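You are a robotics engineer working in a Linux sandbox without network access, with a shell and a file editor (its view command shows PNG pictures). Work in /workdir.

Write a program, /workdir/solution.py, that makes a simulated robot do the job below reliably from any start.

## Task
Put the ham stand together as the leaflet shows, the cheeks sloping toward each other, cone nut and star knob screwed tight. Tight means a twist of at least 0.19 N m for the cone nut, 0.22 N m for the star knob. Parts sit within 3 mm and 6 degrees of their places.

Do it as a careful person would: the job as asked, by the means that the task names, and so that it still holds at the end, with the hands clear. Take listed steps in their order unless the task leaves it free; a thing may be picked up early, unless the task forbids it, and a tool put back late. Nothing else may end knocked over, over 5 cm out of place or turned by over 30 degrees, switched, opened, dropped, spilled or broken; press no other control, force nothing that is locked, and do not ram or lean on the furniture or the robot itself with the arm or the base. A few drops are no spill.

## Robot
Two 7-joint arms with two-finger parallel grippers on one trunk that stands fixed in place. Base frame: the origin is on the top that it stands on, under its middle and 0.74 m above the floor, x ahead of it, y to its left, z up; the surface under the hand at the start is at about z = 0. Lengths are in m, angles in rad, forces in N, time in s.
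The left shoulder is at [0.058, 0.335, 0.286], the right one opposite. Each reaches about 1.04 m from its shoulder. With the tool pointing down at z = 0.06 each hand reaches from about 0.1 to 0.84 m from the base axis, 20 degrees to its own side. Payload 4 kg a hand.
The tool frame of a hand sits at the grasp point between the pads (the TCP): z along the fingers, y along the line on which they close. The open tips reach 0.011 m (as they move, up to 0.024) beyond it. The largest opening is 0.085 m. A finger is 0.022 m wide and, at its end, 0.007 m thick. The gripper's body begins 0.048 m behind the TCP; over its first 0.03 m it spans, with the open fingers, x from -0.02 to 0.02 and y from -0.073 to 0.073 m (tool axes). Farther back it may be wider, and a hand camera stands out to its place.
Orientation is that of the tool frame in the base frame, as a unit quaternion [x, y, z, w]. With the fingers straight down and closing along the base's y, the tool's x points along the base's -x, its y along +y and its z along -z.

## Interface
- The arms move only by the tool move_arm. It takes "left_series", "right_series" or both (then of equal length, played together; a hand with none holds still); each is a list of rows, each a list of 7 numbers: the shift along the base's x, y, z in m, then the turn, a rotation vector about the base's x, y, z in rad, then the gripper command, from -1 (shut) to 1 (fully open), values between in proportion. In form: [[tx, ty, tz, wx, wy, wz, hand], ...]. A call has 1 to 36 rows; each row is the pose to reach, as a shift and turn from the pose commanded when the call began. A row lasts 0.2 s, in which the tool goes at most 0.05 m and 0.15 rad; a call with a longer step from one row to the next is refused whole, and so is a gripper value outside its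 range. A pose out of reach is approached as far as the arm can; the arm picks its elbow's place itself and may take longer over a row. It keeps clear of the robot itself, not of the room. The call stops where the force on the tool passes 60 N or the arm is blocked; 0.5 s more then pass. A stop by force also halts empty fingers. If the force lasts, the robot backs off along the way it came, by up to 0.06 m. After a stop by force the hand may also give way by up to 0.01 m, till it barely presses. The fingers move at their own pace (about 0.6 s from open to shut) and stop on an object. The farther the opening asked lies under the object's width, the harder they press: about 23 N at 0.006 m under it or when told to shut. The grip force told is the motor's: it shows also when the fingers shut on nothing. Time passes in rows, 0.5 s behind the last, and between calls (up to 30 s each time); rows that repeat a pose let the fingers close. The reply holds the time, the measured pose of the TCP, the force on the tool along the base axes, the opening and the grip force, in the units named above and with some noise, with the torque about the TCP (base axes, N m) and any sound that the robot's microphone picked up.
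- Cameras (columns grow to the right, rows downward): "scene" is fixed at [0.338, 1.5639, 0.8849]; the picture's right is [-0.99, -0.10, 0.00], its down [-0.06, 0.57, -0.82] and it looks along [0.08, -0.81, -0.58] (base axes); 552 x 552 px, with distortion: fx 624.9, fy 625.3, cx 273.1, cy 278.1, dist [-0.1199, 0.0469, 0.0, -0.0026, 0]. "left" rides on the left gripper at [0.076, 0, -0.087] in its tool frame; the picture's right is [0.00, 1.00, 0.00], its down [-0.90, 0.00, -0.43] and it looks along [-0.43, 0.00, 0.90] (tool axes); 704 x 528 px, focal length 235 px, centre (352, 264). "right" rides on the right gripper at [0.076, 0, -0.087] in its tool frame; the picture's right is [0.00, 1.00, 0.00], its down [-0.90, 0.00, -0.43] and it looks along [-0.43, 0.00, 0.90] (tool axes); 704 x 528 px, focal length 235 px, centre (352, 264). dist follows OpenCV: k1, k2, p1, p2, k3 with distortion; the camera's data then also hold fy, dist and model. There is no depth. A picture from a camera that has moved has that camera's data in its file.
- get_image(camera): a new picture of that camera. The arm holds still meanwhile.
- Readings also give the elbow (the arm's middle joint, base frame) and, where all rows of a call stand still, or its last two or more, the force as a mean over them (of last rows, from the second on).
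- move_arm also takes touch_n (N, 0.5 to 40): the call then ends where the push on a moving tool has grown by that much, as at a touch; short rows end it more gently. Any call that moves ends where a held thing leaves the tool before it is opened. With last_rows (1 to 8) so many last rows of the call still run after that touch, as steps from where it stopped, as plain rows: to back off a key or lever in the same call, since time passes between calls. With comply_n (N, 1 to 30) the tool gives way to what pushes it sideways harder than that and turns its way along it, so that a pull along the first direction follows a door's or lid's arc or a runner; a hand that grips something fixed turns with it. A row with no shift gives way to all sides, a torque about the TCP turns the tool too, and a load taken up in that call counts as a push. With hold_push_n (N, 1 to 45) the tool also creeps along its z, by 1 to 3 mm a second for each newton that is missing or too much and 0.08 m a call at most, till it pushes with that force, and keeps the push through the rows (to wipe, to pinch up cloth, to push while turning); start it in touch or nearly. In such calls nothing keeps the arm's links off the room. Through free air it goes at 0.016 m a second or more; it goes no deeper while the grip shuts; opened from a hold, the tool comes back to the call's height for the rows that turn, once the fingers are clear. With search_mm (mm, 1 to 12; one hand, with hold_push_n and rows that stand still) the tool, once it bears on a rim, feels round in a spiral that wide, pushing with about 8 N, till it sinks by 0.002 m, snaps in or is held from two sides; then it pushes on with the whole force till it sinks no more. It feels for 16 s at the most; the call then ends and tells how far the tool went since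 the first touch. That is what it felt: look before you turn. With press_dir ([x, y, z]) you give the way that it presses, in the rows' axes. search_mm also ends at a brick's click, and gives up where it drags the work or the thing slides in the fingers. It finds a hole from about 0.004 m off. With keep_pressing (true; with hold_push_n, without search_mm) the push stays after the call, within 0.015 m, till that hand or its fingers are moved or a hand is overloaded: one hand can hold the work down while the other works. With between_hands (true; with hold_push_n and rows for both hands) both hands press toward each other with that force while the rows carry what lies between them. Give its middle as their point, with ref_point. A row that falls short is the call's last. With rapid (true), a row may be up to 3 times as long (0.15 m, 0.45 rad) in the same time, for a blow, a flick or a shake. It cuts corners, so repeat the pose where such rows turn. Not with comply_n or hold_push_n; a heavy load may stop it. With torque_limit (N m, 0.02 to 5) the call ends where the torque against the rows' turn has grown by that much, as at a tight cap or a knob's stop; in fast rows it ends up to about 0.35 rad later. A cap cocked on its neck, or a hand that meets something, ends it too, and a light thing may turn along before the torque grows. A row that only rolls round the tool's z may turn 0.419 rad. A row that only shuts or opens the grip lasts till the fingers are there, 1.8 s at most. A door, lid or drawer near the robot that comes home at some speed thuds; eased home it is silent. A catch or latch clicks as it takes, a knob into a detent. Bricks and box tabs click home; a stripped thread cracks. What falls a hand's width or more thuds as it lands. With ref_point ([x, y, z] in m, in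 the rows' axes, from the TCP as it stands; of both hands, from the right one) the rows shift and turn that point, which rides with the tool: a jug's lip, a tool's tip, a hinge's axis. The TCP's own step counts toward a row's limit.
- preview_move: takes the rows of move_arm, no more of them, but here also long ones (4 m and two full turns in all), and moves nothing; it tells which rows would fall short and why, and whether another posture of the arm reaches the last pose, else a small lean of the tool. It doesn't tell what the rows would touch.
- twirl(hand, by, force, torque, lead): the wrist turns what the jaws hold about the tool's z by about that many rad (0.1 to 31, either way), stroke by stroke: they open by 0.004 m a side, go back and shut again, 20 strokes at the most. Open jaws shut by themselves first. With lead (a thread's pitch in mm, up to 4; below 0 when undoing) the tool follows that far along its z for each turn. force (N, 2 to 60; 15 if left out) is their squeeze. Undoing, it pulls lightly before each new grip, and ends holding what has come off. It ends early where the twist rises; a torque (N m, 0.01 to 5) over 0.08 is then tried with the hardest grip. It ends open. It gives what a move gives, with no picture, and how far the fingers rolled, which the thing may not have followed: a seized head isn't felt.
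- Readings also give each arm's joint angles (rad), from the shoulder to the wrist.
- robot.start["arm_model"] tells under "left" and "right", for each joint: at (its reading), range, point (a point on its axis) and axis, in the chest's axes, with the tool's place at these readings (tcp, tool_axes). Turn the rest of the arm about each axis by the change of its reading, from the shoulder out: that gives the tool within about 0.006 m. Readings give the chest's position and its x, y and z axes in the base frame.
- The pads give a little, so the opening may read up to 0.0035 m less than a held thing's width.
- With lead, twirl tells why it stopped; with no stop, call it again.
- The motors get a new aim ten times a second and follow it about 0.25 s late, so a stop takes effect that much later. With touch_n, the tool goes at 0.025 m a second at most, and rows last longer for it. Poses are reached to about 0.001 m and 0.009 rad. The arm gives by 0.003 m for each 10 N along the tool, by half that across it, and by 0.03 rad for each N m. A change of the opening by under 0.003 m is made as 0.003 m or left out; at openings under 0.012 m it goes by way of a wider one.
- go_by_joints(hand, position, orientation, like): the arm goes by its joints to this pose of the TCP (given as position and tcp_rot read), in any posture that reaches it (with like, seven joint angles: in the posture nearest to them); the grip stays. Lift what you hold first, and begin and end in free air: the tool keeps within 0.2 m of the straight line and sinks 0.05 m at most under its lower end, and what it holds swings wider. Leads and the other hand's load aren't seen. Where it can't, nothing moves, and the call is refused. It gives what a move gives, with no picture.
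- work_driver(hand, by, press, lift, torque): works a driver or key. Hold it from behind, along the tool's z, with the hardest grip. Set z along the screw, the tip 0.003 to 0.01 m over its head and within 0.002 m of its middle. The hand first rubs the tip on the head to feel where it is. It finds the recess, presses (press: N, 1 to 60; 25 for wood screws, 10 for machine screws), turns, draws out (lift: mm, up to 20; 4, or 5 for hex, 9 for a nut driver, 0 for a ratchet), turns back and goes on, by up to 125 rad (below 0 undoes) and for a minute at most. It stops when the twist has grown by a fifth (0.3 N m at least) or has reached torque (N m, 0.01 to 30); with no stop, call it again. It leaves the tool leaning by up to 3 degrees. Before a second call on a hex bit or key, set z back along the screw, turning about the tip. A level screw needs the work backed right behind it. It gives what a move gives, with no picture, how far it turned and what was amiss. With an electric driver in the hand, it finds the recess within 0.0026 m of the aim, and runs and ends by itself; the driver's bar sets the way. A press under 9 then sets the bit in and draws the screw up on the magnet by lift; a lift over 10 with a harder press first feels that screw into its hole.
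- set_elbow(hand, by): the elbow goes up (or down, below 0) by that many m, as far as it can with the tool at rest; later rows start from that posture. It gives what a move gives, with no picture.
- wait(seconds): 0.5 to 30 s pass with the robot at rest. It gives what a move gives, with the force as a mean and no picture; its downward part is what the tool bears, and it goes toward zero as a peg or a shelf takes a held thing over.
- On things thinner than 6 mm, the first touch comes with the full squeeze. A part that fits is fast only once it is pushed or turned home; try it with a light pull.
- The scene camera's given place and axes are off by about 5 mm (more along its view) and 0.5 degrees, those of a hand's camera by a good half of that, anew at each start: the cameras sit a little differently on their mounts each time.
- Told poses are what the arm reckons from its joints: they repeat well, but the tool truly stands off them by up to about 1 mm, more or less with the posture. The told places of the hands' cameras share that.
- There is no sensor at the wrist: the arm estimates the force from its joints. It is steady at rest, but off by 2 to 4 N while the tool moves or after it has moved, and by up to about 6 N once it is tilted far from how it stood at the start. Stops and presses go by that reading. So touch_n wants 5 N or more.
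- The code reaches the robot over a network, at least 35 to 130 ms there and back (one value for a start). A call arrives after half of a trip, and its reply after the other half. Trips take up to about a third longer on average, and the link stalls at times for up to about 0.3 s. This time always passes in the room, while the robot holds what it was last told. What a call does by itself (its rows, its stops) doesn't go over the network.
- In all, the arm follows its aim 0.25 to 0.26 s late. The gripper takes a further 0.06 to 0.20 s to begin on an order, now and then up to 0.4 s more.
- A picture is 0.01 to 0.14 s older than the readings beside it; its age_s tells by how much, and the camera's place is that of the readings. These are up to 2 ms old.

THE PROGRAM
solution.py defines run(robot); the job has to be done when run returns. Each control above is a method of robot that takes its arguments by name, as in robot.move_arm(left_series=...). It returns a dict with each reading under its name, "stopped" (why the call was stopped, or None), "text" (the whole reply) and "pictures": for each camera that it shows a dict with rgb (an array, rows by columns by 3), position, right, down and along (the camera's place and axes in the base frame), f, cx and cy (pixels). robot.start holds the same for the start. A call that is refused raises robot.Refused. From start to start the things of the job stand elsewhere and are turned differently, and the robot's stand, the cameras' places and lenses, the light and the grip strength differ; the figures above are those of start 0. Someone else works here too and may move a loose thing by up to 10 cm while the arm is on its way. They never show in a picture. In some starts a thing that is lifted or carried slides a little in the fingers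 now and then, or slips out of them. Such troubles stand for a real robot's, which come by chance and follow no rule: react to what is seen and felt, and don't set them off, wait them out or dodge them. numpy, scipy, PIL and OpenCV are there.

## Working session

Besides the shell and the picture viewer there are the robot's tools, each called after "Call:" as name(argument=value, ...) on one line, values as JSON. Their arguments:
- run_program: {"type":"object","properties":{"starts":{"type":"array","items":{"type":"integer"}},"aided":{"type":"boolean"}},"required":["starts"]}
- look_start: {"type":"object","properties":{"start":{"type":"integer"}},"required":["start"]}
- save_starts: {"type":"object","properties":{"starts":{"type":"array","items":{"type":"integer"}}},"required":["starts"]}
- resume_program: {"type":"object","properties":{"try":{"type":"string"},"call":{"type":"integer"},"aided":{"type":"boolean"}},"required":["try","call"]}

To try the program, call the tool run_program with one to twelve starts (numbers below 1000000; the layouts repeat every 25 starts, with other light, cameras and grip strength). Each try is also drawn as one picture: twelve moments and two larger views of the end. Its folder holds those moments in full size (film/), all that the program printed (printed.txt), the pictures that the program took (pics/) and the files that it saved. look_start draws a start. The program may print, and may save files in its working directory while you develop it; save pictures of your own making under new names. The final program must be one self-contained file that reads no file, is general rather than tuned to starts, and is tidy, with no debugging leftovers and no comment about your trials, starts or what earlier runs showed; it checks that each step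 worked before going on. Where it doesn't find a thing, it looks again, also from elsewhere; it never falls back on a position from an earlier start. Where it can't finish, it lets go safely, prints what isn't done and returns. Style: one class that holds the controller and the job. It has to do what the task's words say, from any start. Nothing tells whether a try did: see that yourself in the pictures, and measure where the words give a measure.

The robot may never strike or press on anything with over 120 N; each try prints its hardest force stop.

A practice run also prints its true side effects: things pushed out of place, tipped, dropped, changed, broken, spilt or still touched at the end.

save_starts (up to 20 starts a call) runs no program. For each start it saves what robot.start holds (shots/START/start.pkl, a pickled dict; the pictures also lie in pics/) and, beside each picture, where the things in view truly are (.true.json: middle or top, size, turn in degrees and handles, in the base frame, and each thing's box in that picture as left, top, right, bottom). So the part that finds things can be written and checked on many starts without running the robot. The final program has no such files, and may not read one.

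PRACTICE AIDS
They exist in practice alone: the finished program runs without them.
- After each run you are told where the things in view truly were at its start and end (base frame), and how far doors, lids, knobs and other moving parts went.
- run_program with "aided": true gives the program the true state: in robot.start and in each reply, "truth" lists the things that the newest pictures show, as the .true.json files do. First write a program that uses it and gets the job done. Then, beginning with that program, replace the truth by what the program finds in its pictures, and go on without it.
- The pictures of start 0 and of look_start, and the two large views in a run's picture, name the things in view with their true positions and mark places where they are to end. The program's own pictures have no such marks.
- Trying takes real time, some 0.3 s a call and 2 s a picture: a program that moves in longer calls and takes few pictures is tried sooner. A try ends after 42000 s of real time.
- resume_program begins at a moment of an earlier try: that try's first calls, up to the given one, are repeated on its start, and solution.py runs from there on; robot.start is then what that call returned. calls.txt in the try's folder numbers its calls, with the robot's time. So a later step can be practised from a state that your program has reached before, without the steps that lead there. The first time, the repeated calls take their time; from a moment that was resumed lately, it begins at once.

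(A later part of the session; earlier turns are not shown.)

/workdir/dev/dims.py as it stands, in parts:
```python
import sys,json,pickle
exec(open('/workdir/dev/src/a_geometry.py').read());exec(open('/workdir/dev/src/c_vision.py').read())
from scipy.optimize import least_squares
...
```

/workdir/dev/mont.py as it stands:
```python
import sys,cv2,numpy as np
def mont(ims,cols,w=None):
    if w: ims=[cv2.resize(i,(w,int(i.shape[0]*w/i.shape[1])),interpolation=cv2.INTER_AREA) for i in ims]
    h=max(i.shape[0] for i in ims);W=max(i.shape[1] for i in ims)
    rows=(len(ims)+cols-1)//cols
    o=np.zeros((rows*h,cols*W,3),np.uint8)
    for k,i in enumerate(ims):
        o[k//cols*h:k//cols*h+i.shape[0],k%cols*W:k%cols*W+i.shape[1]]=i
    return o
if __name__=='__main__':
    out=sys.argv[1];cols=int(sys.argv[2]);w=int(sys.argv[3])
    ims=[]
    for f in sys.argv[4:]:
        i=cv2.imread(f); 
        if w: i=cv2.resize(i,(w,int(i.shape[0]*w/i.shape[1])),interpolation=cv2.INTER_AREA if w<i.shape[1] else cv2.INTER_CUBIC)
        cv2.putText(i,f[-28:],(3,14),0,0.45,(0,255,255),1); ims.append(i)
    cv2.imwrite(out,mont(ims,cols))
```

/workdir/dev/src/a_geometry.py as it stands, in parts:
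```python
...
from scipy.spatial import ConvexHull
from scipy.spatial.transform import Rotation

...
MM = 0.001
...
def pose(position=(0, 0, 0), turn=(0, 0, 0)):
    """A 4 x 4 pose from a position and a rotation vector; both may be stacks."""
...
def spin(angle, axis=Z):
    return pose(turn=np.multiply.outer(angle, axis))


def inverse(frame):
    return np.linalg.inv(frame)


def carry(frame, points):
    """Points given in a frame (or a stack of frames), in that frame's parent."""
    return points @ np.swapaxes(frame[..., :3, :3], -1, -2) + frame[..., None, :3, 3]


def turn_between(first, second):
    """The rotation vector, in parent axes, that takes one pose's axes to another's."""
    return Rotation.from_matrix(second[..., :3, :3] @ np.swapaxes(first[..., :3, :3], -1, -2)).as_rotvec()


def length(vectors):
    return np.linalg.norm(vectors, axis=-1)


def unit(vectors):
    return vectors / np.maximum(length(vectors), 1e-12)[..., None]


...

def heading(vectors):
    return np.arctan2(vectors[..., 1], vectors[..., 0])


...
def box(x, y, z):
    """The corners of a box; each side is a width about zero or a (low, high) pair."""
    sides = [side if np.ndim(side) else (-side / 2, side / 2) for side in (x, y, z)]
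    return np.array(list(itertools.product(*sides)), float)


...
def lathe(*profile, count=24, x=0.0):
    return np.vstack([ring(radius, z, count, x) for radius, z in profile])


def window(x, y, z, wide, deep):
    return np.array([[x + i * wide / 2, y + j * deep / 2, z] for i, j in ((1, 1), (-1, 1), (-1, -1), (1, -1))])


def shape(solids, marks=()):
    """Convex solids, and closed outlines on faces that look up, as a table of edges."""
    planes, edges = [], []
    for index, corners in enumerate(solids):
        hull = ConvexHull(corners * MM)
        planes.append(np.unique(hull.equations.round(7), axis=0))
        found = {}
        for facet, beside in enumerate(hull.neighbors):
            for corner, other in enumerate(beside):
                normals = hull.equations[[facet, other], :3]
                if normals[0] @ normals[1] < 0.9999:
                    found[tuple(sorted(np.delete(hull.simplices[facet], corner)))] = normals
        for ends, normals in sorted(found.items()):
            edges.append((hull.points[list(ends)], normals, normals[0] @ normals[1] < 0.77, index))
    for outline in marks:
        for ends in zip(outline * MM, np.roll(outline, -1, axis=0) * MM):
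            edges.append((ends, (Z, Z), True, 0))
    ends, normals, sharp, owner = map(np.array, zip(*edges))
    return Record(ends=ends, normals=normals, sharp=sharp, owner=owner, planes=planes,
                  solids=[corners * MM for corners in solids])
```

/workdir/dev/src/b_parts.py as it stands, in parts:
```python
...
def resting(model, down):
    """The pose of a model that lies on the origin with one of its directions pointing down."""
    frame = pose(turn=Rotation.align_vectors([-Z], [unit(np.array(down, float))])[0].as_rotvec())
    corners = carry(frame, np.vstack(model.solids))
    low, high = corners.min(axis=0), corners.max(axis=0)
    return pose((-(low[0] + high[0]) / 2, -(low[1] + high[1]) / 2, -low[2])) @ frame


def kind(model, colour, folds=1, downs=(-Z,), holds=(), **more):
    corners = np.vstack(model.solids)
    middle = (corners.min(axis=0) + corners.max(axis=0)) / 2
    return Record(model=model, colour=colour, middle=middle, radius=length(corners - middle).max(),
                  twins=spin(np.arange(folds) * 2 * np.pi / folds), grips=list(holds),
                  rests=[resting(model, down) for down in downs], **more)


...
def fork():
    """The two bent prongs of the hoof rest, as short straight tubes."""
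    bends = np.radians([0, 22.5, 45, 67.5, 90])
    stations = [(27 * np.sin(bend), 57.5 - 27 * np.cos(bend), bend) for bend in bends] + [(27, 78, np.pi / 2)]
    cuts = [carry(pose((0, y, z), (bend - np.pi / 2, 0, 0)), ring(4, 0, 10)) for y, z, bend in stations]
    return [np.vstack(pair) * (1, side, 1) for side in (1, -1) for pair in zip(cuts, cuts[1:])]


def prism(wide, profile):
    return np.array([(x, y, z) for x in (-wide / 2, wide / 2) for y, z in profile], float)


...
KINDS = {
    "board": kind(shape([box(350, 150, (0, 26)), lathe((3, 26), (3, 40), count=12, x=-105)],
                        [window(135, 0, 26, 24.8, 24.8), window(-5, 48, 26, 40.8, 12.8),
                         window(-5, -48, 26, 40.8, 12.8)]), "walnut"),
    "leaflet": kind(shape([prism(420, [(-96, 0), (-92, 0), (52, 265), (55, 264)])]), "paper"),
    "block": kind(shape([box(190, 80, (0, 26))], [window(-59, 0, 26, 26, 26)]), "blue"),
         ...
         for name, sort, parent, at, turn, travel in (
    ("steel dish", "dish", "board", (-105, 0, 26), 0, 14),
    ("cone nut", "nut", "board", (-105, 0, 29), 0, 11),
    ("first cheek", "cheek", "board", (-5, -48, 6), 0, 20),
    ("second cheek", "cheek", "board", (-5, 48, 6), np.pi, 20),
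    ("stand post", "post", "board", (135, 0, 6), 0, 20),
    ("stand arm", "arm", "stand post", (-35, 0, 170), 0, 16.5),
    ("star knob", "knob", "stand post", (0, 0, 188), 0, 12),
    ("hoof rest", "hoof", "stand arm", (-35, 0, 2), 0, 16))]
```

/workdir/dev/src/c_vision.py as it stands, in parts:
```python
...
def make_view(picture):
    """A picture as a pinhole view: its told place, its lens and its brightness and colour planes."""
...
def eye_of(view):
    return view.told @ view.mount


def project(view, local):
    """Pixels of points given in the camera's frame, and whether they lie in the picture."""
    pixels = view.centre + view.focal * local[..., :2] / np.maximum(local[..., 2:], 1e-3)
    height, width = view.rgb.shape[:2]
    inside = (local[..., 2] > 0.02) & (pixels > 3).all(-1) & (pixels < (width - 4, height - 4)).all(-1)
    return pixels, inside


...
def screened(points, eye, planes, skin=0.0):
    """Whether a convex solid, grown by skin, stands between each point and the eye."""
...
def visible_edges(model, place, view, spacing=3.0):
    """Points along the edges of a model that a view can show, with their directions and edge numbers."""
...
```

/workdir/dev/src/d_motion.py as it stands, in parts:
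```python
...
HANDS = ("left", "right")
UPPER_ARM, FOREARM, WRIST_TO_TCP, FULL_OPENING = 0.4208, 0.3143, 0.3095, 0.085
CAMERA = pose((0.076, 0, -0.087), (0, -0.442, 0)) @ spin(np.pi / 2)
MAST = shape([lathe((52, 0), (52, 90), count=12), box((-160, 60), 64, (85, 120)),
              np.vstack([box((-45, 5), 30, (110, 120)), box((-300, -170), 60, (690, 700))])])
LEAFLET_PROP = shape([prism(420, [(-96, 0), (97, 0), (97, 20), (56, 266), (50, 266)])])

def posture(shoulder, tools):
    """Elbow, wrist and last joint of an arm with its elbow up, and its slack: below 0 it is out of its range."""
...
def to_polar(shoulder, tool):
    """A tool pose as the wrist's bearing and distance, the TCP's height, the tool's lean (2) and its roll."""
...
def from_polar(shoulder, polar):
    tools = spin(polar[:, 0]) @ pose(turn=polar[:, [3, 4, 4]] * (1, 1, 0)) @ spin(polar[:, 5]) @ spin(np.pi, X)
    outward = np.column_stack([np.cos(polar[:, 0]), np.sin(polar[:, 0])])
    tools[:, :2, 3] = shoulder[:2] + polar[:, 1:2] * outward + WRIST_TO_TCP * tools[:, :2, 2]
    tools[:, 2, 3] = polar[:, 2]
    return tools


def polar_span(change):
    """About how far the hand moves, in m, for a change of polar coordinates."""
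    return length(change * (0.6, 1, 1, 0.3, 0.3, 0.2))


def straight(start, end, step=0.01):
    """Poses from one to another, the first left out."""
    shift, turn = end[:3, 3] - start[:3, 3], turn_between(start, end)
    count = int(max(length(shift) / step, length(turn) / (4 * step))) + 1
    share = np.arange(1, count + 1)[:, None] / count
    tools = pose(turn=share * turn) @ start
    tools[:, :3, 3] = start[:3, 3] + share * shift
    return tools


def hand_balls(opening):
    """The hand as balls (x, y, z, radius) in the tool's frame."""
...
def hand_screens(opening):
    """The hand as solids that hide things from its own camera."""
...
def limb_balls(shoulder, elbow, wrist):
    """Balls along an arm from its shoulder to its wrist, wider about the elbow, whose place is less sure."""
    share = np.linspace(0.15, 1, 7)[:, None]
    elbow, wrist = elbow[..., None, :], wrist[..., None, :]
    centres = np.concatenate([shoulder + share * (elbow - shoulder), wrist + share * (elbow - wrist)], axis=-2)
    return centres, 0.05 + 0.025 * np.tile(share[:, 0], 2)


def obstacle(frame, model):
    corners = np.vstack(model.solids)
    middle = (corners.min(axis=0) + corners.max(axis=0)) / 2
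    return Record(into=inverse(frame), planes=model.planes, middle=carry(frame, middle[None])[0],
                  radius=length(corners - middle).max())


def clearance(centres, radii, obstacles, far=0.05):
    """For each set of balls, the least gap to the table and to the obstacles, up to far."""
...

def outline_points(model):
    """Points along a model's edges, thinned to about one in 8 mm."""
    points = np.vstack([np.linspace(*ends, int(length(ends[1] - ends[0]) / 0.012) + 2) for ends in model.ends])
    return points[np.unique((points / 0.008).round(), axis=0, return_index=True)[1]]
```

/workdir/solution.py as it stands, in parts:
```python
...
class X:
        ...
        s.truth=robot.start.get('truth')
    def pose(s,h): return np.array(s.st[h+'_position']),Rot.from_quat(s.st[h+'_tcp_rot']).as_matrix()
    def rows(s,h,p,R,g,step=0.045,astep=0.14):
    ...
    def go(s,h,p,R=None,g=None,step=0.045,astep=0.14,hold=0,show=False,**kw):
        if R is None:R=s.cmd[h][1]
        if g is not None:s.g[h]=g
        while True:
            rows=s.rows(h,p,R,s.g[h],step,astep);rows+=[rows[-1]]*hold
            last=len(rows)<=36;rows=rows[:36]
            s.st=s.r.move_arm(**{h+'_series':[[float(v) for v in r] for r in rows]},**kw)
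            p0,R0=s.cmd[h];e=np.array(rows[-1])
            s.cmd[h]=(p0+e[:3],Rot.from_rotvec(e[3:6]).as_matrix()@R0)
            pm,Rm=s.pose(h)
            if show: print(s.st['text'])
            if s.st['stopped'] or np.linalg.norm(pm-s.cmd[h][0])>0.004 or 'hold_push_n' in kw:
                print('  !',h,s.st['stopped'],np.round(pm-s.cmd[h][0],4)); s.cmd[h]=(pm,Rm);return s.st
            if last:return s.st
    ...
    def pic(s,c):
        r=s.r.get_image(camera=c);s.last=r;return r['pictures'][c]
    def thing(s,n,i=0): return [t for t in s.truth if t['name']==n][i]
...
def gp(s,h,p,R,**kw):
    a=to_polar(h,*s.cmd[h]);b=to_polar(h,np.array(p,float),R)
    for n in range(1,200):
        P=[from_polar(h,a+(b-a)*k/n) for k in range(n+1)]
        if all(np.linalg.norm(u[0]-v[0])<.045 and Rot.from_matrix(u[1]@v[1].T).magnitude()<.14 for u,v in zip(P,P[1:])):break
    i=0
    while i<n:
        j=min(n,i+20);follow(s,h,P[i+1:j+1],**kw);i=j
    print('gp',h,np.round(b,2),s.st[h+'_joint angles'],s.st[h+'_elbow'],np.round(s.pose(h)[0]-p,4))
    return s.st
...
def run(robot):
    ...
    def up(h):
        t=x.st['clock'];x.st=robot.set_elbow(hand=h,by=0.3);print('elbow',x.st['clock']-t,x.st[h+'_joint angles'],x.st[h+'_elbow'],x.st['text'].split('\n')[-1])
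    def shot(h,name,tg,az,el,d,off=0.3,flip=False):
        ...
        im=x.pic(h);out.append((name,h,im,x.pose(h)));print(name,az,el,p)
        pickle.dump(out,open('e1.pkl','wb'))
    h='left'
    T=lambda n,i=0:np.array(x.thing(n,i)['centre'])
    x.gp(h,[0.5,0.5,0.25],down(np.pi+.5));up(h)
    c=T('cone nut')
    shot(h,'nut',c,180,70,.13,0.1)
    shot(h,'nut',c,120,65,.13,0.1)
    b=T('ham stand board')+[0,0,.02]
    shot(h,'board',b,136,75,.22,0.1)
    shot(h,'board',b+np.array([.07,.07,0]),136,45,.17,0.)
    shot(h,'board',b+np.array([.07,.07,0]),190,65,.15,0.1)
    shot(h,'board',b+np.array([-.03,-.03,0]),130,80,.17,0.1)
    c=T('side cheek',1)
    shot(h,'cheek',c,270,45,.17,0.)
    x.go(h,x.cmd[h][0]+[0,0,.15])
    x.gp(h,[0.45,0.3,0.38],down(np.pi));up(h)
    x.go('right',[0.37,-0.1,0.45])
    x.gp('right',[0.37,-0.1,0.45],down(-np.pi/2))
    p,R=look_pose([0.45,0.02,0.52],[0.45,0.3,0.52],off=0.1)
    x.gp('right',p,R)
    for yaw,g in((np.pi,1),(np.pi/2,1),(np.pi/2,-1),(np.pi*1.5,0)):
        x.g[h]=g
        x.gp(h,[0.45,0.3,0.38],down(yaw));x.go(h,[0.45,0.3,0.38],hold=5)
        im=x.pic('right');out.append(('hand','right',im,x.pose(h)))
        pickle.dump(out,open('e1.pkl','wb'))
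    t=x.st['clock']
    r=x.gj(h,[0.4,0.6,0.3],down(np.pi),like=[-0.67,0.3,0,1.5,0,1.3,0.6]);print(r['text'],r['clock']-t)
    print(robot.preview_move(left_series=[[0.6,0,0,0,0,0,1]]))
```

```bash
cd /workdir; cat > dev/src/e_control.py <<'EOF'


# ---------------------------------------------------------------- the controller and the job

class HamStand:
    """Finds the parts of the ham stand and puts them together as the leaflet shows."""

    def __init__(self, robot):
        self.robot, self.state = robot, robot.start
        chest = np.array(robot.start["chest position"])
        self.shoulders = {hand: chest + np.array(robot.start["arm_model"][hand]["point"][0]) * (1, 1, 0)
                          for hand in HANDS}
        self.jaws = {hand: FULL_OPENING for hand in HANDS}
        self.loads = {hand: None for hand in HANDS}
        self.mounts = {camera: np.eye(4) for camera in HANDS + ("scene",)}
        self.calibrated = set()
        self.things = {}
        self.chance = np.random.default_rng(0)

    # ------------------------------------------------------------ readings and plain moves

    def order(self, control, **arguments):
        self.state = getattr(self.robot, control)(**arguments)
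        return self.state["stopped"]

    def tool(self, hand):
        return pose(self.state[hand + "_position"], Rotation.from_quat(self.state[hand + "_tcp_rot"]).as_rotvec())

    def opening(self, hand):
        return self.state[hand + "_gripper_width"]

    def force(self, hand):
        return np.array(self.state[hand + "_wrist_force"])

    def rows(self, hand, moves, **options):
        """One call of move_arm; moves are shifts and turns from where the hand stands."""
        command = 2 * self.jaws[hand] / FULL_OPENING - 1
        series = [[*map(float, move), float(command)] for move in moves]
        return self.order("move_arm", **{hand + "_series": series}, **options)

    def play(self, hand, tools, rest=0, **options):
        """Runs the tool through poses, and lets it rest at the last one for some rows."""
        start = self.tool(hand)
        moves = list(np.hstack([tools[:, :3, 3] - start[:3, 3], turn_between(start, tools)]))
        return self.rows(hand, moves + moves[-1:] * rest, **options)

    def glide(self, hand, goal, step=0.015, rest=0, **options):
        """Moves the tool straight to a pose nearby."""
        start = self.tool(hand)
        return self.play(hand, paced([start, *straight(start, goal)], step), rest, **options)

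    def nudge(self, hand, shift, step=0.005, rest=0, **options):
        """Shifts the pose that was last commanded, which under load is not quite the one that is read."""
        count = min(int(length(shift) / step) + 1, 30)
        moves = [np.append(shift * row / count, (0, 0, 0)) for row in range(1, count + 1)]
        return self.rows(hand, moves + moves[-1:] * rest, **options)

    def set_jaws(self, hand, opening):
        self.jaws[hand] = float(np.clip(opening, 0, FULL_OPENING))
        self.rows(hand, np.zeros((2, 6)))

    # ------------------------------------------------------------ moving through the room

    def obstacles(self, hand, without=()):
        """What an arm has to keep clear of: the mast, the other arm and the things that are known."""
        other = HANDS[hand == "left"]
        shoulder, tool = self.shoulders[other], self.tool(other)
        joints = [shoulder * (1, 1, 0), shoulder, np.array(self.state[other + "_elbow"]),
                  *carry(tool, np.outer((-WRIST_TO_TCP, -0.05), Z))]
        limbs = [np.vstack([ball(size) + end / MM for end in ends])
                 for size, ends in zip((60, 65, 60, 100), zip(joints, joints[1:]))]
        limbs.append(carry(tool, box(50, 150, (-60, 25)) * MM) / MM)
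        carried = [load.thing.name for load in self.loads.values() if load]
        return [obstacle(np.eye(4), MAST), obstacle(np.eye(4), hulls(limbs))] + [
            obstacle(thing.place, thing.kind.bulk) for thing in self.things.values()
            if thing.name not in (*without, *carried)]

    def room(self, hand, tools, balls, obstacles):
        """For each tool pose, the least gap that the hand and its arm keep, and the slack of the arm's joints."""
        shoulder = self.shoulders[hand]
        arm = posture(shoulder, tools)
        gaps = np.full(arm.slack.shape, -1.0)
        able = arm.slack > -0.3
        gaps[able] = np.minimum(
            clearance(carry(tools[able], balls[:, :3]), balls[:, 3],
                      obstacles + [obstacle(pose(shoulder * (1, 1, 0)), COLUMN)]),
            clearance(*limb_balls(shoulder, arm.elbow[able], arm.wrist[able]), obstacles))
        return gaps, arm.slack

    def body(self, hand):
        """The hand and what it carries, as balls in the tool's frame."""
        load = self.loads[hand]
        balls = hand_balls(self.opening(hand))
        if load:
            points = carry(load.place, load.thing.kind.outline)
            balls = np.vstack([balls, np.column_stack([points, np.zeros(len(points))])])
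        return balls

    def route(self, hand, goal):
        """The cheapest clear path to a tool pose, among some that rise, swing round the shoulder and sink."""
        shoulder, start = self.shoulders[hand], self.tool(hand)
        first, last = to_polar(shoulder, start), to_polar(shoulder, goal)
        balls, obstacles = self.body(hand), self.obstacles(hand)
        end_gaps, end_slack = self.room(hand, np.array([start, goal]), balls, obstacles)
        best, least = None, np.inf
        for count, stations in enumerate(detours(first, last, self.chance)):
            if count > (12 if best is not None else 400):
                break
            polar = polar_path(stations)
            tools, along = from_polar(shoulder, polar), np.append(0, np.cumsum(polar_span(np.diff(polar, axis=0))))
            to_ends = np.array([along, along[-1] - along])
            needed = (end_slack[:, None].clip(None, 0) - 0.02 + 3 * to_ends).min(axis=0).clip(None, 0)
            if along[-1] > least or (posture(shoulder, tools).slack < needed).any():
                continue
            gaps = self.room(hand, tools, balls, obstacles)[0]
            if (gaps < (end_gaps[:, None] - 0.003 + 0.15 * to_ends).min(axis=0).clip(None, 0.02)).any():
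                continue
            lowest = (carry(tools, balls[:, :3])[..., 2] - balls[:, 3]).min(axis=1)
            sideways = length(np.diff(tools[:, :2, 3], axis=0))
            cost = along[-1] + sideways @ (25 * (0.22 - lowest[1:]).clip(0) + 100 * (0.05 - gaps[1:]))
            if cost < least:
                best, least = tools, cost
        return best

    def raise_elbow(self, hand):
        """Brings the elbow back up, where the paths were planned for it."""
        for _ in range(3):
            planned = posture(self.shoulders[hand], self.tool(hand)).elbow
            if length(planned - self.state[hand + "_elbow"]) < 0.05:
                return
            self.order("set_elbow", hand=hand, by=0.3)

    def travel(self, hand, goal):
        """Takes the hand through free air to a pose and lets it settle there. Tells whether it arrived."""
        for _ in range(4):
            self.raise_elbow(hand)
            path = self.route(hand, goal)
            if path is None:
                return False
            path = paced(path, 0.03 if self.loads[hand] else 0.04)
            for leg in np.array_split(path, len(path) // 16 + 1):
                if self.play(hand, leg) or apart(self.tool(hand), leg[-1]) > 0.006:
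                    break
                self.raise_elbow(hand)
            if apart(self.tool(hand), goal) < 0.006:
                self.play(hand, goal[None], rest=1)
                return True
        return False

    def park(self, hand):
        """Puts an idle hand out of the way, high up at its own side."""
        shoulder, side = self.shoulders[hand], 1 if hand == "left" else -1
        return any(self.travel(hand, from_polar(shoulder, np.array([[side * bearing, 0.35, 0.42, 0, 0, 0]]))[0])
                   for bearing in (1.3, 0.9, 0.5))

    # ------------------------------------------------------------ looking

    def look(self, camera):
        """A new view, which knows what the hand hides in it."""
        self.order("get_image", camera=camera)
        view = make_view(self.state["pictures"][camera])
        view.mount = self.mounts[camera]
        if camera in HANDS:
            view.screens = [(self.tool(camera), hand_screens(self.opening(camera)), 0.002)]
        return view

    def among(self, view, thing):
        """A view in which the other known things hide what stands behind them."""
        others = [(other.place, other.kind.model.planes, 0.0005) for other in self.things.values() if other is not thing]
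        return Record(**{**vars(view), "screens": view.screens + others})

    def viewpoints(self, hand, point, distance):
        """Tool poses from which the hand's camera faces a point, and what each one costs."""
        lean, bearing, roll = np.reshape(np.meshgrid((0, 0.3, 0.6), np.arange(8) * np.pi / 4,
                                                     np.arange(12) * np.pi / 6), (3, -1))
        tools = spin(bearing) @ spin(lean, Y) @ spin(roll - bearing) @ spin(np.pi, X)
        eyes = tools @ CAMERA
        tools[:, :3, 3] = point - distance * eyes[:, :3, 2] - eyes[:, :3, 3]
        gaps, slack = self.room(hand, tools, self.body(hand), self.obstacles(hand))
        costs = np.where((gaps > 0.03) & (slack > 0.1), 1.0 - slack.clip(None, 1), np.inf)
        for thing in self.things.values():
            if length(thing.place[:2, 3] - point[:2]) > 0.03:
                local = inverse(thing.place)
                for planes in thing.kind.bulk.planes:
                    costs += 3 * screened(carry(local, (tools @ CAMERA)[:, :3, 3]), carry(local, point[None])[0], planes)
        return tools, costs

    def calibrate(self, hand):
        """Finds how the camera sits on the hand, from views of the board taken from several sides."""
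        board = self.things["board"]
        tools, costs = self.viewpoints(hand, board.place[:3, 3] + 0.04 * Z, 0.3)
        views, taken = [], []
        while len(views) < 5 and np.isfinite(costs).any():
            novelty = np.min([length(turn_between(tool, tools) * (2, 2, 1)) for tool in taken] or [0], axis=0)
            choice = np.argmin(costs - novelty + 0.1 * length(turn_between(self.tool(hand), tools)))
            costs[choice] = np.inf
            if self.travel(hand, tools[choice]):
                taken.append(tools[choice])
                views.append(self.among(self.look(hand), board))
        board.place, support = fit(board.kind.model, board.place, views, (0.01, 0.01, 0.001, 0, 0, 0.05),
                                   reaches=(14, 10, 8, 6, 4, 3, 2, 2, 2, 2), calibrate=True)
        self.calibrated.add(hand)
        return support
EOF
python3 - <<'EOF'
import re
p='/workdir/dev/src/a_geometry.py';s=open(p).read()
s=s.replace("from scipy.spatial.transform import Rotation","from scipy.spatial.transform import Rotation, Slerp")
s=s.replace('''def heading(vectors):''','''def apart(first, second):
    """How far two poses lie apart, in m; a turn counts as the way that it takes a point 0.2 m off."""
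    return np.maximum(length(first[..., :3, 3] - second[..., :3, 3]), 0.2 * length(turn_between(first, second)))


def heading(vectors):''')
s=s.replace('''def window(''','''def ball(radius):
    return lathe(*[(radius * np.cos(tilt), radius * np.sin(tilt)) for tilt in (-1.2, -0.4, 0.4, 1.2)], count=8)


def window(''')
s=s.replace('''def shape(solids, marks=()):
    """Convex solids, and closed outlines on faces that look up, as a table of edges."""
    planes, edges = [], []
    for index, corners in enumerate(solids):
        hull = ConvexHull(corners * MM)
        planes.append(np.unique(hull.equations.round(7), axis=0))
''','''def hulls(solids):
    """Convex solids as their corners and the planes that bound them."""
    return Record(solids=[corners * MM for corners in solids],
                  planes=[np.unique(ConvexHull(corners * MM).equations.round(7), axis=0) for corners in solids])


def shape(solids, marks=()):
    """Convex solids, and closed outlines on faces that look up, with a table of their edges."""
    edges = []
    for index, corners in enumerate(solids):
        hull = ConvexHull(corners * MM)
''')
s=s.replace('''    return Record(ends=ends, normals=normals, sharp=sharp, owner=owner, planes=planes,
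                  solids=[corners * MM for corners in solids])''','''    return Record(ends=ends, normals=normals, sharp=sharp, owner=owner, **vars(hulls(solids)))''')
open(p,'w').write(s)

p='/workdir/dev/src/d_motion.py';s=open(p).read()
i=s.index("def outline_points");outline=s[i:];s=s[:i].rstrip()+"\n"
s=s.replace("MAST = shape(","MAST = hulls(")
s=s.replace("LEAFLET_PROP = shape([prism(420, [(-96, 0), (97, 0), (97, 20), (56, 266), (50, 266)])])","COLUMN = hulls([lathe((55, 0), (55, 345), count=12)])")
s=s.replace('''def straight(''','''def polar_path(stations):
    legs = [np.linspace(start, end, int(polar_span(end - start) / 0.012) + 2)[1:]
            for start, end in zip(stations, stations[1:])]
    return np.vstack([stations[0], *legs])


def detours(first, last, chance):
    """Stations between two polar poses: the direct way, ways at several heights, then ways drawn by chance."""
    def lifted(polar, height):
        height = max(height, polar[2])
        rise = height + WRIST_TO_TCP * np.cos(length(polar[3:5])) - 0.286
        return np.array([polar[0], min(polar[1], np.sqrt(max(0.72 ** 2 - rise ** 2, 0.04))), height, *polar[3:]])

    yield [first, last]
    for height in (0.3, 0.38, 0.46, 0.22, 0.14, 0.0):
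        yield [first, lifted(first, height), lifted(last, height), last]
    while True:
        middle = first + chance.uniform(size=6) * (last - first) + chance.normal(size=6) * (0.2, 0.1, 0, 0.2, 0.2, 0.3)
        heights = chance.uniform(0.05, 0.5, size=3)
        yield [first, lifted(first, heights[0]), lifted(middle, heights[1]), lifted(last, heights[2]), last]


def paced(tools, step):
    """Rows along a path, at most a step apart, that start and end gently."""
    tools = np.array(tools)
    ways = np.maximum(length(np.diff(tools[:, :3, 3], axis=0)), length(turn_between(tools[:-1], tools[1:])) / 3)
    along = np.append(0, np.cumsum(ways + 1e-9))
    count = int(along[-1] / step) + 3
    speeds = np.minimum(np.minimum(np.arange(count), np.arange(count)[::-1]) + 1, 3)
    at = (np.cumsum(speeds) / speeds.sum() * along[-1]).clip(None, along[-1])
    turns = Slerp(along, Rotation.from_matrix(tools[:, :3, :3]))(at).as_rotvec()
    return pose(np.column_stack([np.interp(at, along, tools[:, axis, 3]) for axis in range(3)]), turns)


def straight(''')
open(p,'w').write(s)

p='/workdir/dev/src/b_parts.py';s=open(p).read()
s=s.replace("def kind(model, colour, folds=1, downs=(-Z,), holds=(), **more):",outline+"\n\ndef kind(model, colour, folds=1, downs=(-Z,), holds=(), bulk=None):")
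s=s.replace("rests=[resting(model, down) for down in downs], **more)","rests=[resting(model, down) for down in downs], bulk=bulk or model, outline=outline_points(model))")
s=s.replace('''(55, 264)])]), "paper"),''','''(55, 264)])]), "paper",
                    bulk=hulls([prism(420, [(-96, 0), (97, 0), (97, 20), (56, 266), (50, 266)])])),''')
open(p,'w').write(s)
EOF
cat > dev/build.sh <<'EOF'
#!/bin/bash
# build.sh [extra dev files...] : concatenates the sources (and dev add-ons) into solution.py
cd /workdir; cat dev/src/*.py "$@" > solution.py; python3 -c "import ast;ast.parse(open('/workdir/solution.py').read())" && wc -l solution.py
EOF
chmod +x dev/build.sh
cat > dev/aid.py <<'EOF'


# ================================================================ development only
import pickle, time, traceback
np.set_printoptions(precision=4, suppress=True, linewidth=200)
TRUE_KINDS = {"ham stand board": "board", "stand post": "post", "stand arm": "arm", "hoof rest": "hoof", "side cheek": "cheek",
              "steel dish": "dish", "cone nut": "nut", "star knob": "knob", "cheek holder": "holder", "parts block": "block", "leaflet": "leaflet"}


def true_place(t):
    k = TRUE_KINDS[t["name"]]
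    K = KINDS[k]
    yaw = np.radians(t["yaw"] + (180 if k == "cheek" else 0))
    if k == "nut" and t["tilt"] > 45:
        return pose((*t["centre"][:2], 0), (0, 0, yaw)) @ K.rests[0]
    if k == "leaflet":
        return pose((*t["centre"][:2], 0), (0, 0, yaw))
    p = pose(t["centre"], (0, 0, yaw)) @ pose(-K.middle)
    if abs(p[2, 3]) < .0015: p[2, 3] = 0
    return p


def brief(T):
    return f"{T[:3,3].round(4)} z{T[:3,2].round(3)} yaw {np.degrees(heading(T[:3,0])):.2f}"


def overlay(pairs, view, size=420, pad=14, whole=False):
    P = []
    for model, place in pairs:
        e = visible_edges(model, place, view, 2.0)
        P.append(project(view, carry(inverse(eye_of(view)) @ place, e.points))[0])
    px = P[0]
    if not len(px) or whole: px = np.array([[0, 0], view.rgb.shape[1::-1]])
    c = (px.min(0) + px.max(0)) / 2; s = size / ((px.max(0) - px.min(0)).max() + 2 * pad)
    M = np.array([[s, 0, size / 2 - s * c[0]], [0, s, size / 2 - s * c[1]]])
    im = cv2.warpAffine(np.ascontiguousarray(view.rgb[..., ::-1]), M, (size, size), flags=cv2.INTER_CUBIC)
    for px, col in zip(P, [(0, 255, 0), (255, 0, 255), (0, 255, 255)] * 9):
        for p in px * s + M[:, 2]: cv2.circle(im, (int(p[0] * 16), int(p[1] * 16)), 12, col, -1, cv2.LINE_AA, 4)
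    return im


class Dev(HamStand):
    loud = False

    def __init__(self, robot):
        super().__init__(robot)
        self.calls, self.pics, self.truth = 0, [], {}
        self.note_truth()

    def note_truth(self):
        for t in self.state.get("truth") or []:
            k = TRUE_KINDS.get(t["name"])
            if k == "cheek":
                old = [n for n in self.truth if n.startswith("cheek")]
                d = [np.linalg.norm(np.subtract(self.truth[n]["centre"], t["centre"])) for n in old]
                k = old[int(np.argmin(d))] if old and (min(d) < .02 or len(old) == 2) else "cheek" + str(len(old))
            if k: self.truth[k] = t

    def from_truth(self):
        for n, t in self.truth.items():
            self.things[n] = Record(name=n, kind=KINDS[TRUE_KINDS[t["name"]]], place=true_place(t))

    def order(self, control, **a):
        self.calls += 1
        r = super().order(control, **a)
        self.note_truth()
        hand = a.get("hand") or ("left" if "left_series" in a else "right")
        if control == "get_image":
            self.pics.append(dict(self.state["pictures"][a["camera"]], camera=a["camera"], truth=self.state.get("truth"), call=self.calls,
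                                  state={k: v for k, v in self.state.items() if k.startswith(("left_", "right_"))}))
        elif r or self.loud or "reach" in self.state["text"] or control not in ("move_arm", "set_elbow") or len(a) > 1 + (control == "set_elbow"):
            extra = " | ".join(l for l in self.state["text"].split("\n") if not l.startswith(("left_", "right_", "chest", "clock")))
            print(f"  [{self.calls}] {control}", {k: v for k, v in a.items() if "series" not in k}, "t", self.state["clock"], self.state[hand + "_position"], "F", self.state[hand + "_wrist_force"],
                  "T", self.state[hand + "_wrist_torque"], "w", self.opening(hand), self.state[hand + "_grasp_force"], extra)
        return r

    def travel(self, hand, goal):
        t = time.process_time()
        ok = super().travel(hand, goal)
        print(f"  [{self.calls}] travel", hand, ok, brief(goal), self.state[hand + "_joint angles"], f"slack {posture(self.shoulders[hand], goal).slack:.2f} cpu {time.process_time()-t:.1f}")
        return ok

    def save(self, name="state"):
        pickle.dump({k: v for k, v in vars(self).items() if k not in ("robot", "state", "pics")}, open(f"{name}.pkl", "wb"))

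    def dump(self):
        pickle.dump(self.pics, open("pics.pkl", "wb"))
EOF
cat > dev/x1.py <<'EOF'


def run(robot):
    j = Dev(robot)
    try:
        j.from_truth()
        hand = "left" if j.things["board"].place[1, 3] > 0 else "right"
        j.park(HANDS[hand == "left"])
        print("calib", j.calibrate(hand), j.mounts[hand][:3, 3], Rotation.from_matrix(j.mounts[hand][:3, :3]).as_rotvec(), brief(j.things["board"].place))
        for name in ("dish", "nut", "cheek0", "holder"):
            t = j.things[name]
            for k in range(3):
                t.place = true_place(j.truth[name])
                c = carry(t.place, t.kind.middle[None])[0]
                tools, costs = j.viewpoints(hand, c, 0.18 if name != "cheek0" else .22)
                eyes = (tools @ CAMERA)[:, :3, 2]
                want = unit(np.array([[0, 0, -1], [1, .5, -.3], [.3, -1, -.3]][k]))
                i = np.argmin(costs * .3 - eyes @ want * 3)
                j.travel(hand, tools[i]); j.look(hand)
        j.save()
    finally:
        j.dump()
EOF
dev/build.sh dev/aid.py dev/x1.py
```

```text
829 solution.py
```

Call:
run_program(starts=[6], aided=true)

```text
start 6: the program crashed; ended at 32 s after 14 calls; force stops 0; side effects: none; picture: runs/009_start6/film.png
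truly, at the start (base frame, m): ham stand board middle [0.545, -0.282, 0.02], turned 134.0 degrees; stand post middle [0.313, -0.275, 0.1], turned -54.0 degrees; stand arm middle [0.251, 0.021, 0.009], turned -116.0 degrees; hoof rest middle [0.146, -0.083, 0.049], turned 128.0 degrees; side cheek middle [0.768, -0.394, 0.039], turned 13.0 degrees; side cheek middle [0.833, -0.34, 0.039], turned 105.0 degrees; steel dish middle [0.427, -0.381, 0.008], turned 62.0 degrees; cone nut middle [0.567, -0.579, 0.014], turned -29.0 degrees; star knob middle [0.391, -0.066, 0.014], turned -19.0 degrees; leaflet middle [0.316, -0.538, 0.133], turned 139.0 degrees; cheek holder middle [0.686, -0.545, 0.013], turned 135.0 degrees
truly, at the end (base frame, m): ham stand board middle [0.545, -0.282, 0.02], turned 134.0 degrees; stand post middle [0.313, -0.275, 0.1], turned -54.0 degrees; stand arm middle [0.251, 0.021, 0.009], turned -116.0 degrees; hoof rest middle [0.146, -0.083, 0.049], turned 128.0 degrees; side cheek middle [0.768, -0.394, 0.039], turned 13.0 degrees; side cheek middle [0.833, -0.34, 0.039], turned 105.0 degrees; steel dish middle [0.427, -0.381, 0.008], turned 62.0 degrees; cone nut middle [0.567, -0.579, 0.014], turned -29.0 degrees; star knob middle [0.391, -0.066, 0.014], turned -19.0 degrees; leaflet middle [0.316, -0.538, 0.133], turned 139.0 degrees; parts block middle [0.18, -0.126, 0.013], turned 128.0 degrees; cheek holder middle [0.686, -0.545, 0.013], turned 135.0 degrees
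  [3] set_elbow {'hand': 'left', 'by': 0.3} t 9.0 [0.4011, 0.5975, 0.3835] F [0.6, -0.8, 0.5] T [0.07, -0.12, 0.04] w 0.0853 0.1 left hand out of reach, approached as far as the arm can: row 1
  [5] travel left True [0.1535 0.6672 0.42  ] z[ 0. -0. -1.] yaw 74.48 [-0.607, 0.096, 0.791, 1.421, -0.063, 1.656, 0.093] slack 1.32 cpu 0.0
  [6] set_elbow {'hand': 'right', 'by': 0.3} t 15.1 [0.3984, -0.4885, 0.3213] F [-0.3, -0.1, -0.2] T [0.04, -0.01, -0.08] w 0.0853 0.1 right hand out of reach, approached as far as the arm can: row 1
  [7] set_elbow {'hand': 'right', 'by': 0.3} t 16.1 [0.3984, -0.4885, 0.3213] F [-0.3, 0.0, -0.2] T [0.03, -0.02, -0.08] w 0.0853 0.0 right hand out of reach, approached as far as the arm can: row 1
  [8] set_elbow {'hand': 'right', 'by': 0.3} t 17.0 [0.3984, -0.4885, 0.3213] F [-0.3, 0.0, -0.2] T [0.04, -0.02, -0.07] w 0.0853 0.0 right hand out of reach, approached as far as the arm can: row 1
  [13] travel right True [ 0.4554 -0.2447  0.205 ] z[ 0.209 -0.209 -0.955] yaw -178.69 [0.23, 0.286, -0.237, 1.943, 0.463, 0.874, 2.393] slack 1.06 cpu 0.0
Traceback (most recent call last):
  File "solution.py", line 816, in run
    print("calib", j.calibrate(hand), j.mounts[hand][:3, 3], Rotation.from_matrix(j.mounts[hand][:3, :3]).as_rotvec(), brief(j.things["board"].place))
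                   ~~~~~~~~~~~^^^^^^
  File "solution.py", line 716, in calibrate
    views.append(self.among(self.look(hand), board))
                            ~~~~~~~~~^^^^^^
  File "solution.py", line 681, in look
    view.screens = [(self.tool(camera), hand_screens(self.opening(camera)), 0.002)]
                     ~~~~~~~~~^^^^^^^^
  File "solution.py", line 544, in tool
    return pose(self.state[hand + "_position"], Rotation.from_quat(self.state[hand + "_tcp_rot"]).as_rotvec())
                ~~~~~~~~~~^^^^^^^^^^^^^^^^^^^^
KeyError: 'right_position'
```

```bash
cd /workdir; python3 - <<'EOF'
p='/workdir/dev/src/e_control.py';s=open(p).read()
s=s.replace("self.state = getattr(self.robot, control)(**arguments)","self.state = {**self.state, **getattr(self.robot, control)(**arguments)}")
s=s.replace('''        for _ in range(3):
            planned = posture(self.shoulders[hand], self.tool(hand)).elbow
            if length(planned - self.state[hand + "_elbow"]) < 0.05:
                return
''','''        if length(posture(self.shoulders[hand], self.tool(hand)).elbow - self.state[hand + "_elbow"]) > 0.05:
''')
open(p,'w').write(s)
p='/workdir/dev/aid.py';s=open(p).read()
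s=s.replace('''elif r or self.loud or "reach" in self.state["text"] or''','''elif r or self.loud or ("reach" in self.state["text"] and control != "set_elbow") or''')
s=s.replace("time.process_time()","time.time()")
open(p,'w').write(s)
EOF
dev/build.sh dev/aid.py dev/x1.py
```

```text
826 solution.py
```

Call:
run_program(starts=[6], aided=true)

```text
start 6: the program ran to its end; ended at 179 s after 94 calls; force stops 0; side effects: none; picture: runs/010_start6/film.png
truly, at the start (base frame, m): ham stand board middle [0.545, -0.282, 0.02], turned 134.0 degrees; stand post middle [0.313, -0.275, 0.1], turned -54.0 degrees; stand arm middle [0.251, 0.021, 0.009], turned -116.0 degrees; hoof rest middle [0.146, -0.083, 0.049], turned 128.0 degrees; side cheek middle [0.768, -0.394, 0.039], turned 13.0 degrees; side cheek middle [0.833, -0.34, 0.039], turned 105.0 degrees; steel dish middle [0.427, -0.381, 0.008], turned 62.0 degrees; cone nut middle [0.567, -0.579, 0.014], turned -29.0 degrees; star knob middle [0.391, -0.066, 0.014], turned -19.0 degrees; leaflet middle [0.316, -0.538, 0.133], turned 139.0 degrees; cheek holder middle [0.686, -0.545, 0.013], turned 135.0 degrees
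truly, at the end (base frame, m): ham stand board middle [0.545, -0.282, 0.02], turned 134.0 degrees; stand post middle [0.313, -0.275, 0.1], turned -54.0 degrees; stand arm middle [0.251, 0.021, 0.009], turned -116.0 degrees; hoof rest middle [0.146, -0.083, 0.049], turned 128.0 degrees; side cheek middle [0.768, -0.394, 0.039], turned 13.0 degrees; side cheek middle [0.833, -0.34, 0.039], turned 105.0 degrees; steel dish middle [0.387, -0.32, 0.008], turned 67.0 degrees; cone nut middle [0.567, -0.579, 0.014], turned -29.0 degrees; star knob middle [0.391, -0.066, 0.014], turned -19.0 degrees; cheek holder middle [0.686, -0.545, 0.013], turned 135.0 degrees; leaflet middle [0.316, -0.538, 0.133], turned 139.0 degrees; empty drink can middle [1.046, -0.721, 0.068], turned -33.0 degrees
2, 0.864, -1.007] slack 2.77 cpu 6.0
  [20] travel right True [ 0.4993 -0.3992  0.1844] z[ 0.399  0.399 -0.825] yaw -57.47 [-0.396, 0.391, 0.199, 2.023, -0.944, 0.852, 0.218] slack 2.16 cpu 3.4
  [24] travel right True [ 0.5712 -0.1406  0.1664] z[-0.    -0.565 -0.825] yaw 55.03 [0.609, 0.925, -0.021, 1.03, 0.496, 1.569, 0.326] slack 1.65 cpu 5.1
  [29] travel right True [ 0.545  -0.3428  0.2215] z[ 0.     0.565 -0.825] yaw 90.00 [-0.442, 0.623, -0.122, 1.454, -0.506, 1.316, 2.1] slack 1.88 cpu 4.4
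calib 0.8652075299224233 [ 0.0019  0.0009 -0.0002] [ 0.008  -0.0006 -0.0013] [ 0.5449 -0.2811  0.0007] z[0. 0. 1.] yaw 133.92
  [36] travel right True [ 0.427  -0.3596  0.0806] z[-0.    -0.296 -0.955] yaw -90.00 [0.445, 0.552, 0.379, 2.093, 0.201, 0.574, -1.852] slack 1.57 cpu 7.9
  [40] travel right True [ 0.387  -0.3433  0.08  ] z[-0.     0.296 -0.955] yaw -90.00 [-0.443, 0.504, -0.164, 2.175, -0.387, 0.588, -0.939] slack 1.51 cpu 2.5
  [46] travel right True [ 0.4028 -0.3348  0.0805] z[-0.209  0.209 -0.955] yaw 88.69 [-0.431, 0.632, -0.375, 1.936, 0.045, 0.845, 1.639] slack 2.46 cpu 6.3
  [53] travel right True [ 0.567  -0.5371  0.0763] z[-0.    -0.565 -0.825] yaw -90.00 [0.106, 0.827, 0.279, 1.639, 0.607, 0.74, -1.953] slack 1.92 cpu 8.2
  [57] travel right True [ 0.5665 -0.537   0.0763] z[-0.    -0.565 -0.825] yaw -124.97 [0.105, 0.827, 0.278, 1.642, 0.609, 0.737, -2.478] slack 0.61 cpu 2.4
  [64] travel right True [ 0.567  -0.5354  0.0752] z[-0.    -0.565 -0.825] yaw 90.00 [-0.131, 0.826, -0.112, 1.63, 0.932, 0.902, 0.942] slack 2.41 cpu 7.6
  [68] travel right True [ 0.7522 -0.394   0.1512] z[ 0.296 -0.    -0.955] yaw 0.00 [-0.161, 0.846, -0.115, 1.115, 0.077, 0.887, 0.058] slack 2.53 cpu 4.4
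  [73] travel right True [ 0.72   -0.4031  0.1412] z[ 0.296  0.    -0.955] yaw -148.85 [0.03, 0.792, 0.311, 1.285, -0.375, 0.822, -2.236] slack 1.10 cpu 4.8
  [78] travel right True [ 0.7249 -0.3328  0.1241] z[ 0.399 -0.399 -0.825] yaw 84.53 [0.094, 0.836, -0.223, 1.408, 0.99, 0.826, 0.679] slack 1.91 cpu 6.0
  [83] travel right True [ 0.686  -0.5236  0.0856] z[-0.    -0.296 -0.955] yaw -90.00 [-0.077, 0.988, 0.202, 1.04, 0.147, 1.072, -1.452] slack 2.21 cpu 5.8
  [87] travel right True [ 0.6851 -0.5231  0.0855] z[-0.    -0.296 -0.955] yaw -151.12 [-0.049, 0.991, 0.269, 1.04, 0.08, 1.072, -2.466] slack 0.73 cpu 3.2
  [93] travel right True [ 0.6855 -0.5015  0.075 ] z[-0.    -0.565 -0.825] yaw 124.97 [-0.04, 1.038, -0.093, 1.105, 0.761, 1.14, 1.709] slack 2.57 cpu 7.5
```

```bash
cd /workdir; cat > dev/lib.py <<'EOF'
import glob,sys,os
for f in sorted(glob.glob('/workdir/dev/src/*.py')):
    pass
_src=''.join(open(f).read() for f in sorted(glob.glob('/workdir/dev/src/*.py')))+open('/workdir/dev/aid.py').read()
open('/tmp/_all.py','w').write(_src)
exec(compile(_src,'/tmp/_all.py','exec'))
from mont import mont
def rundir(n): return glob.glob(f'/workdir/runs/{n:03d}_*')[0]
def pics(n): return pickle.load(open(rundir(n)+'/pics.pkl','rb'))
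def saved(n,name='state'): return Record(**pickle.load(open(rundir(n)+f'/{name}.pkl','rb')))
def tool_of(p):
    h=p['camera'];return pose(p['state'][h+'_position'],Rotation.from_quat(p['state'][h+'_tcp_rot']).as_rotvec())
def view_of(p,mounts=None):
    v=make_view(p)
    if mounts is not None:v.mount=mounts[p['camera']]
    if p['camera'] in HANDS: v.screens=[(tool_of(p),hand_screens(p['state'][p['camera']+'_gripper_width']),0.002)]
    return v
def show(ims,cols,f='/workdir/v/a.png'): cv2.imwrite(f,mont(ims,cols))
EOF
cat > /tmp/t.py <<'EOF'
import sys;sys.path.insert(0,'/workdir/dev')
from lib import *
P=pics(10);S=saved(10)
for p in P: print(p['call'],[t['centre'] for t in p['truth'] if 'dish' in t['name']],end=' ')
ims=[]
for i,n in enumerate(("dish", "nut", "cheek0", "holder")):
    t=S.things[n];V=[view_of(p,S.mounts) for p in P[5+3*i:8+3*i]]
    pl,s=fit(t.kind.model,t.place,V,(.003,.003,.0003,0,0,.1));print(n,brief(pl),s)
    for v in V: ims.append(overlay([(t.kind.model,pl)],v,400))
show(ims,3)
EOF
rm -f v/a.png; python3 /tmp/t.py
```

```text
12 [[0.427, -0.381, 0.008]] 17 [[0.427, -0.381, 0.008]] 21 [[0.427, -0.381, 0.008]] 25 [[0.427, -0.381, 0.008]] 30 [[0.427, -0.381, 0.008]] 37 [[0.387, -0.32, 0.008]] 41 [[0.387, -0.32, 0.008]] 47 [[0.387, -0.32, 0.008]] 54 [[0.387, -0.32, 0.008]] 58 [[0.387, -0.32, 0.008]] 65 [[0.387, -0.32, 0.008]] 69 [[0.387, -0.32, 0.008]] 74 [[0.387, -0.32, 0.008]] 79 [[0.387, -0.32, 0.008]] 84 [[0.387, -0.32, 0.008]] 88 [[0.387, -0.32, 0.008]] 94 [[0.387, -0.32, 0.008]] dish [ 0.3875 -0.3193 -0.0003] z[0. 0. 1.] yaw 66.34 0.6942368761879075
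nut [ 0.5498 -0.5681  0.013 ] z[ 0.88  -0.475  0.   ] yaw -28.37 0.767798692567375
cheek0 [ 0.7684 -0.3933 -0.0005] z[0. 0. 1.] yaw -167.20 0.8515703569837204
holder [ 0.6865 -0.5435 -0.001 ] z[0. 0. 1.] yaw 134.87 0.780322178546707
```

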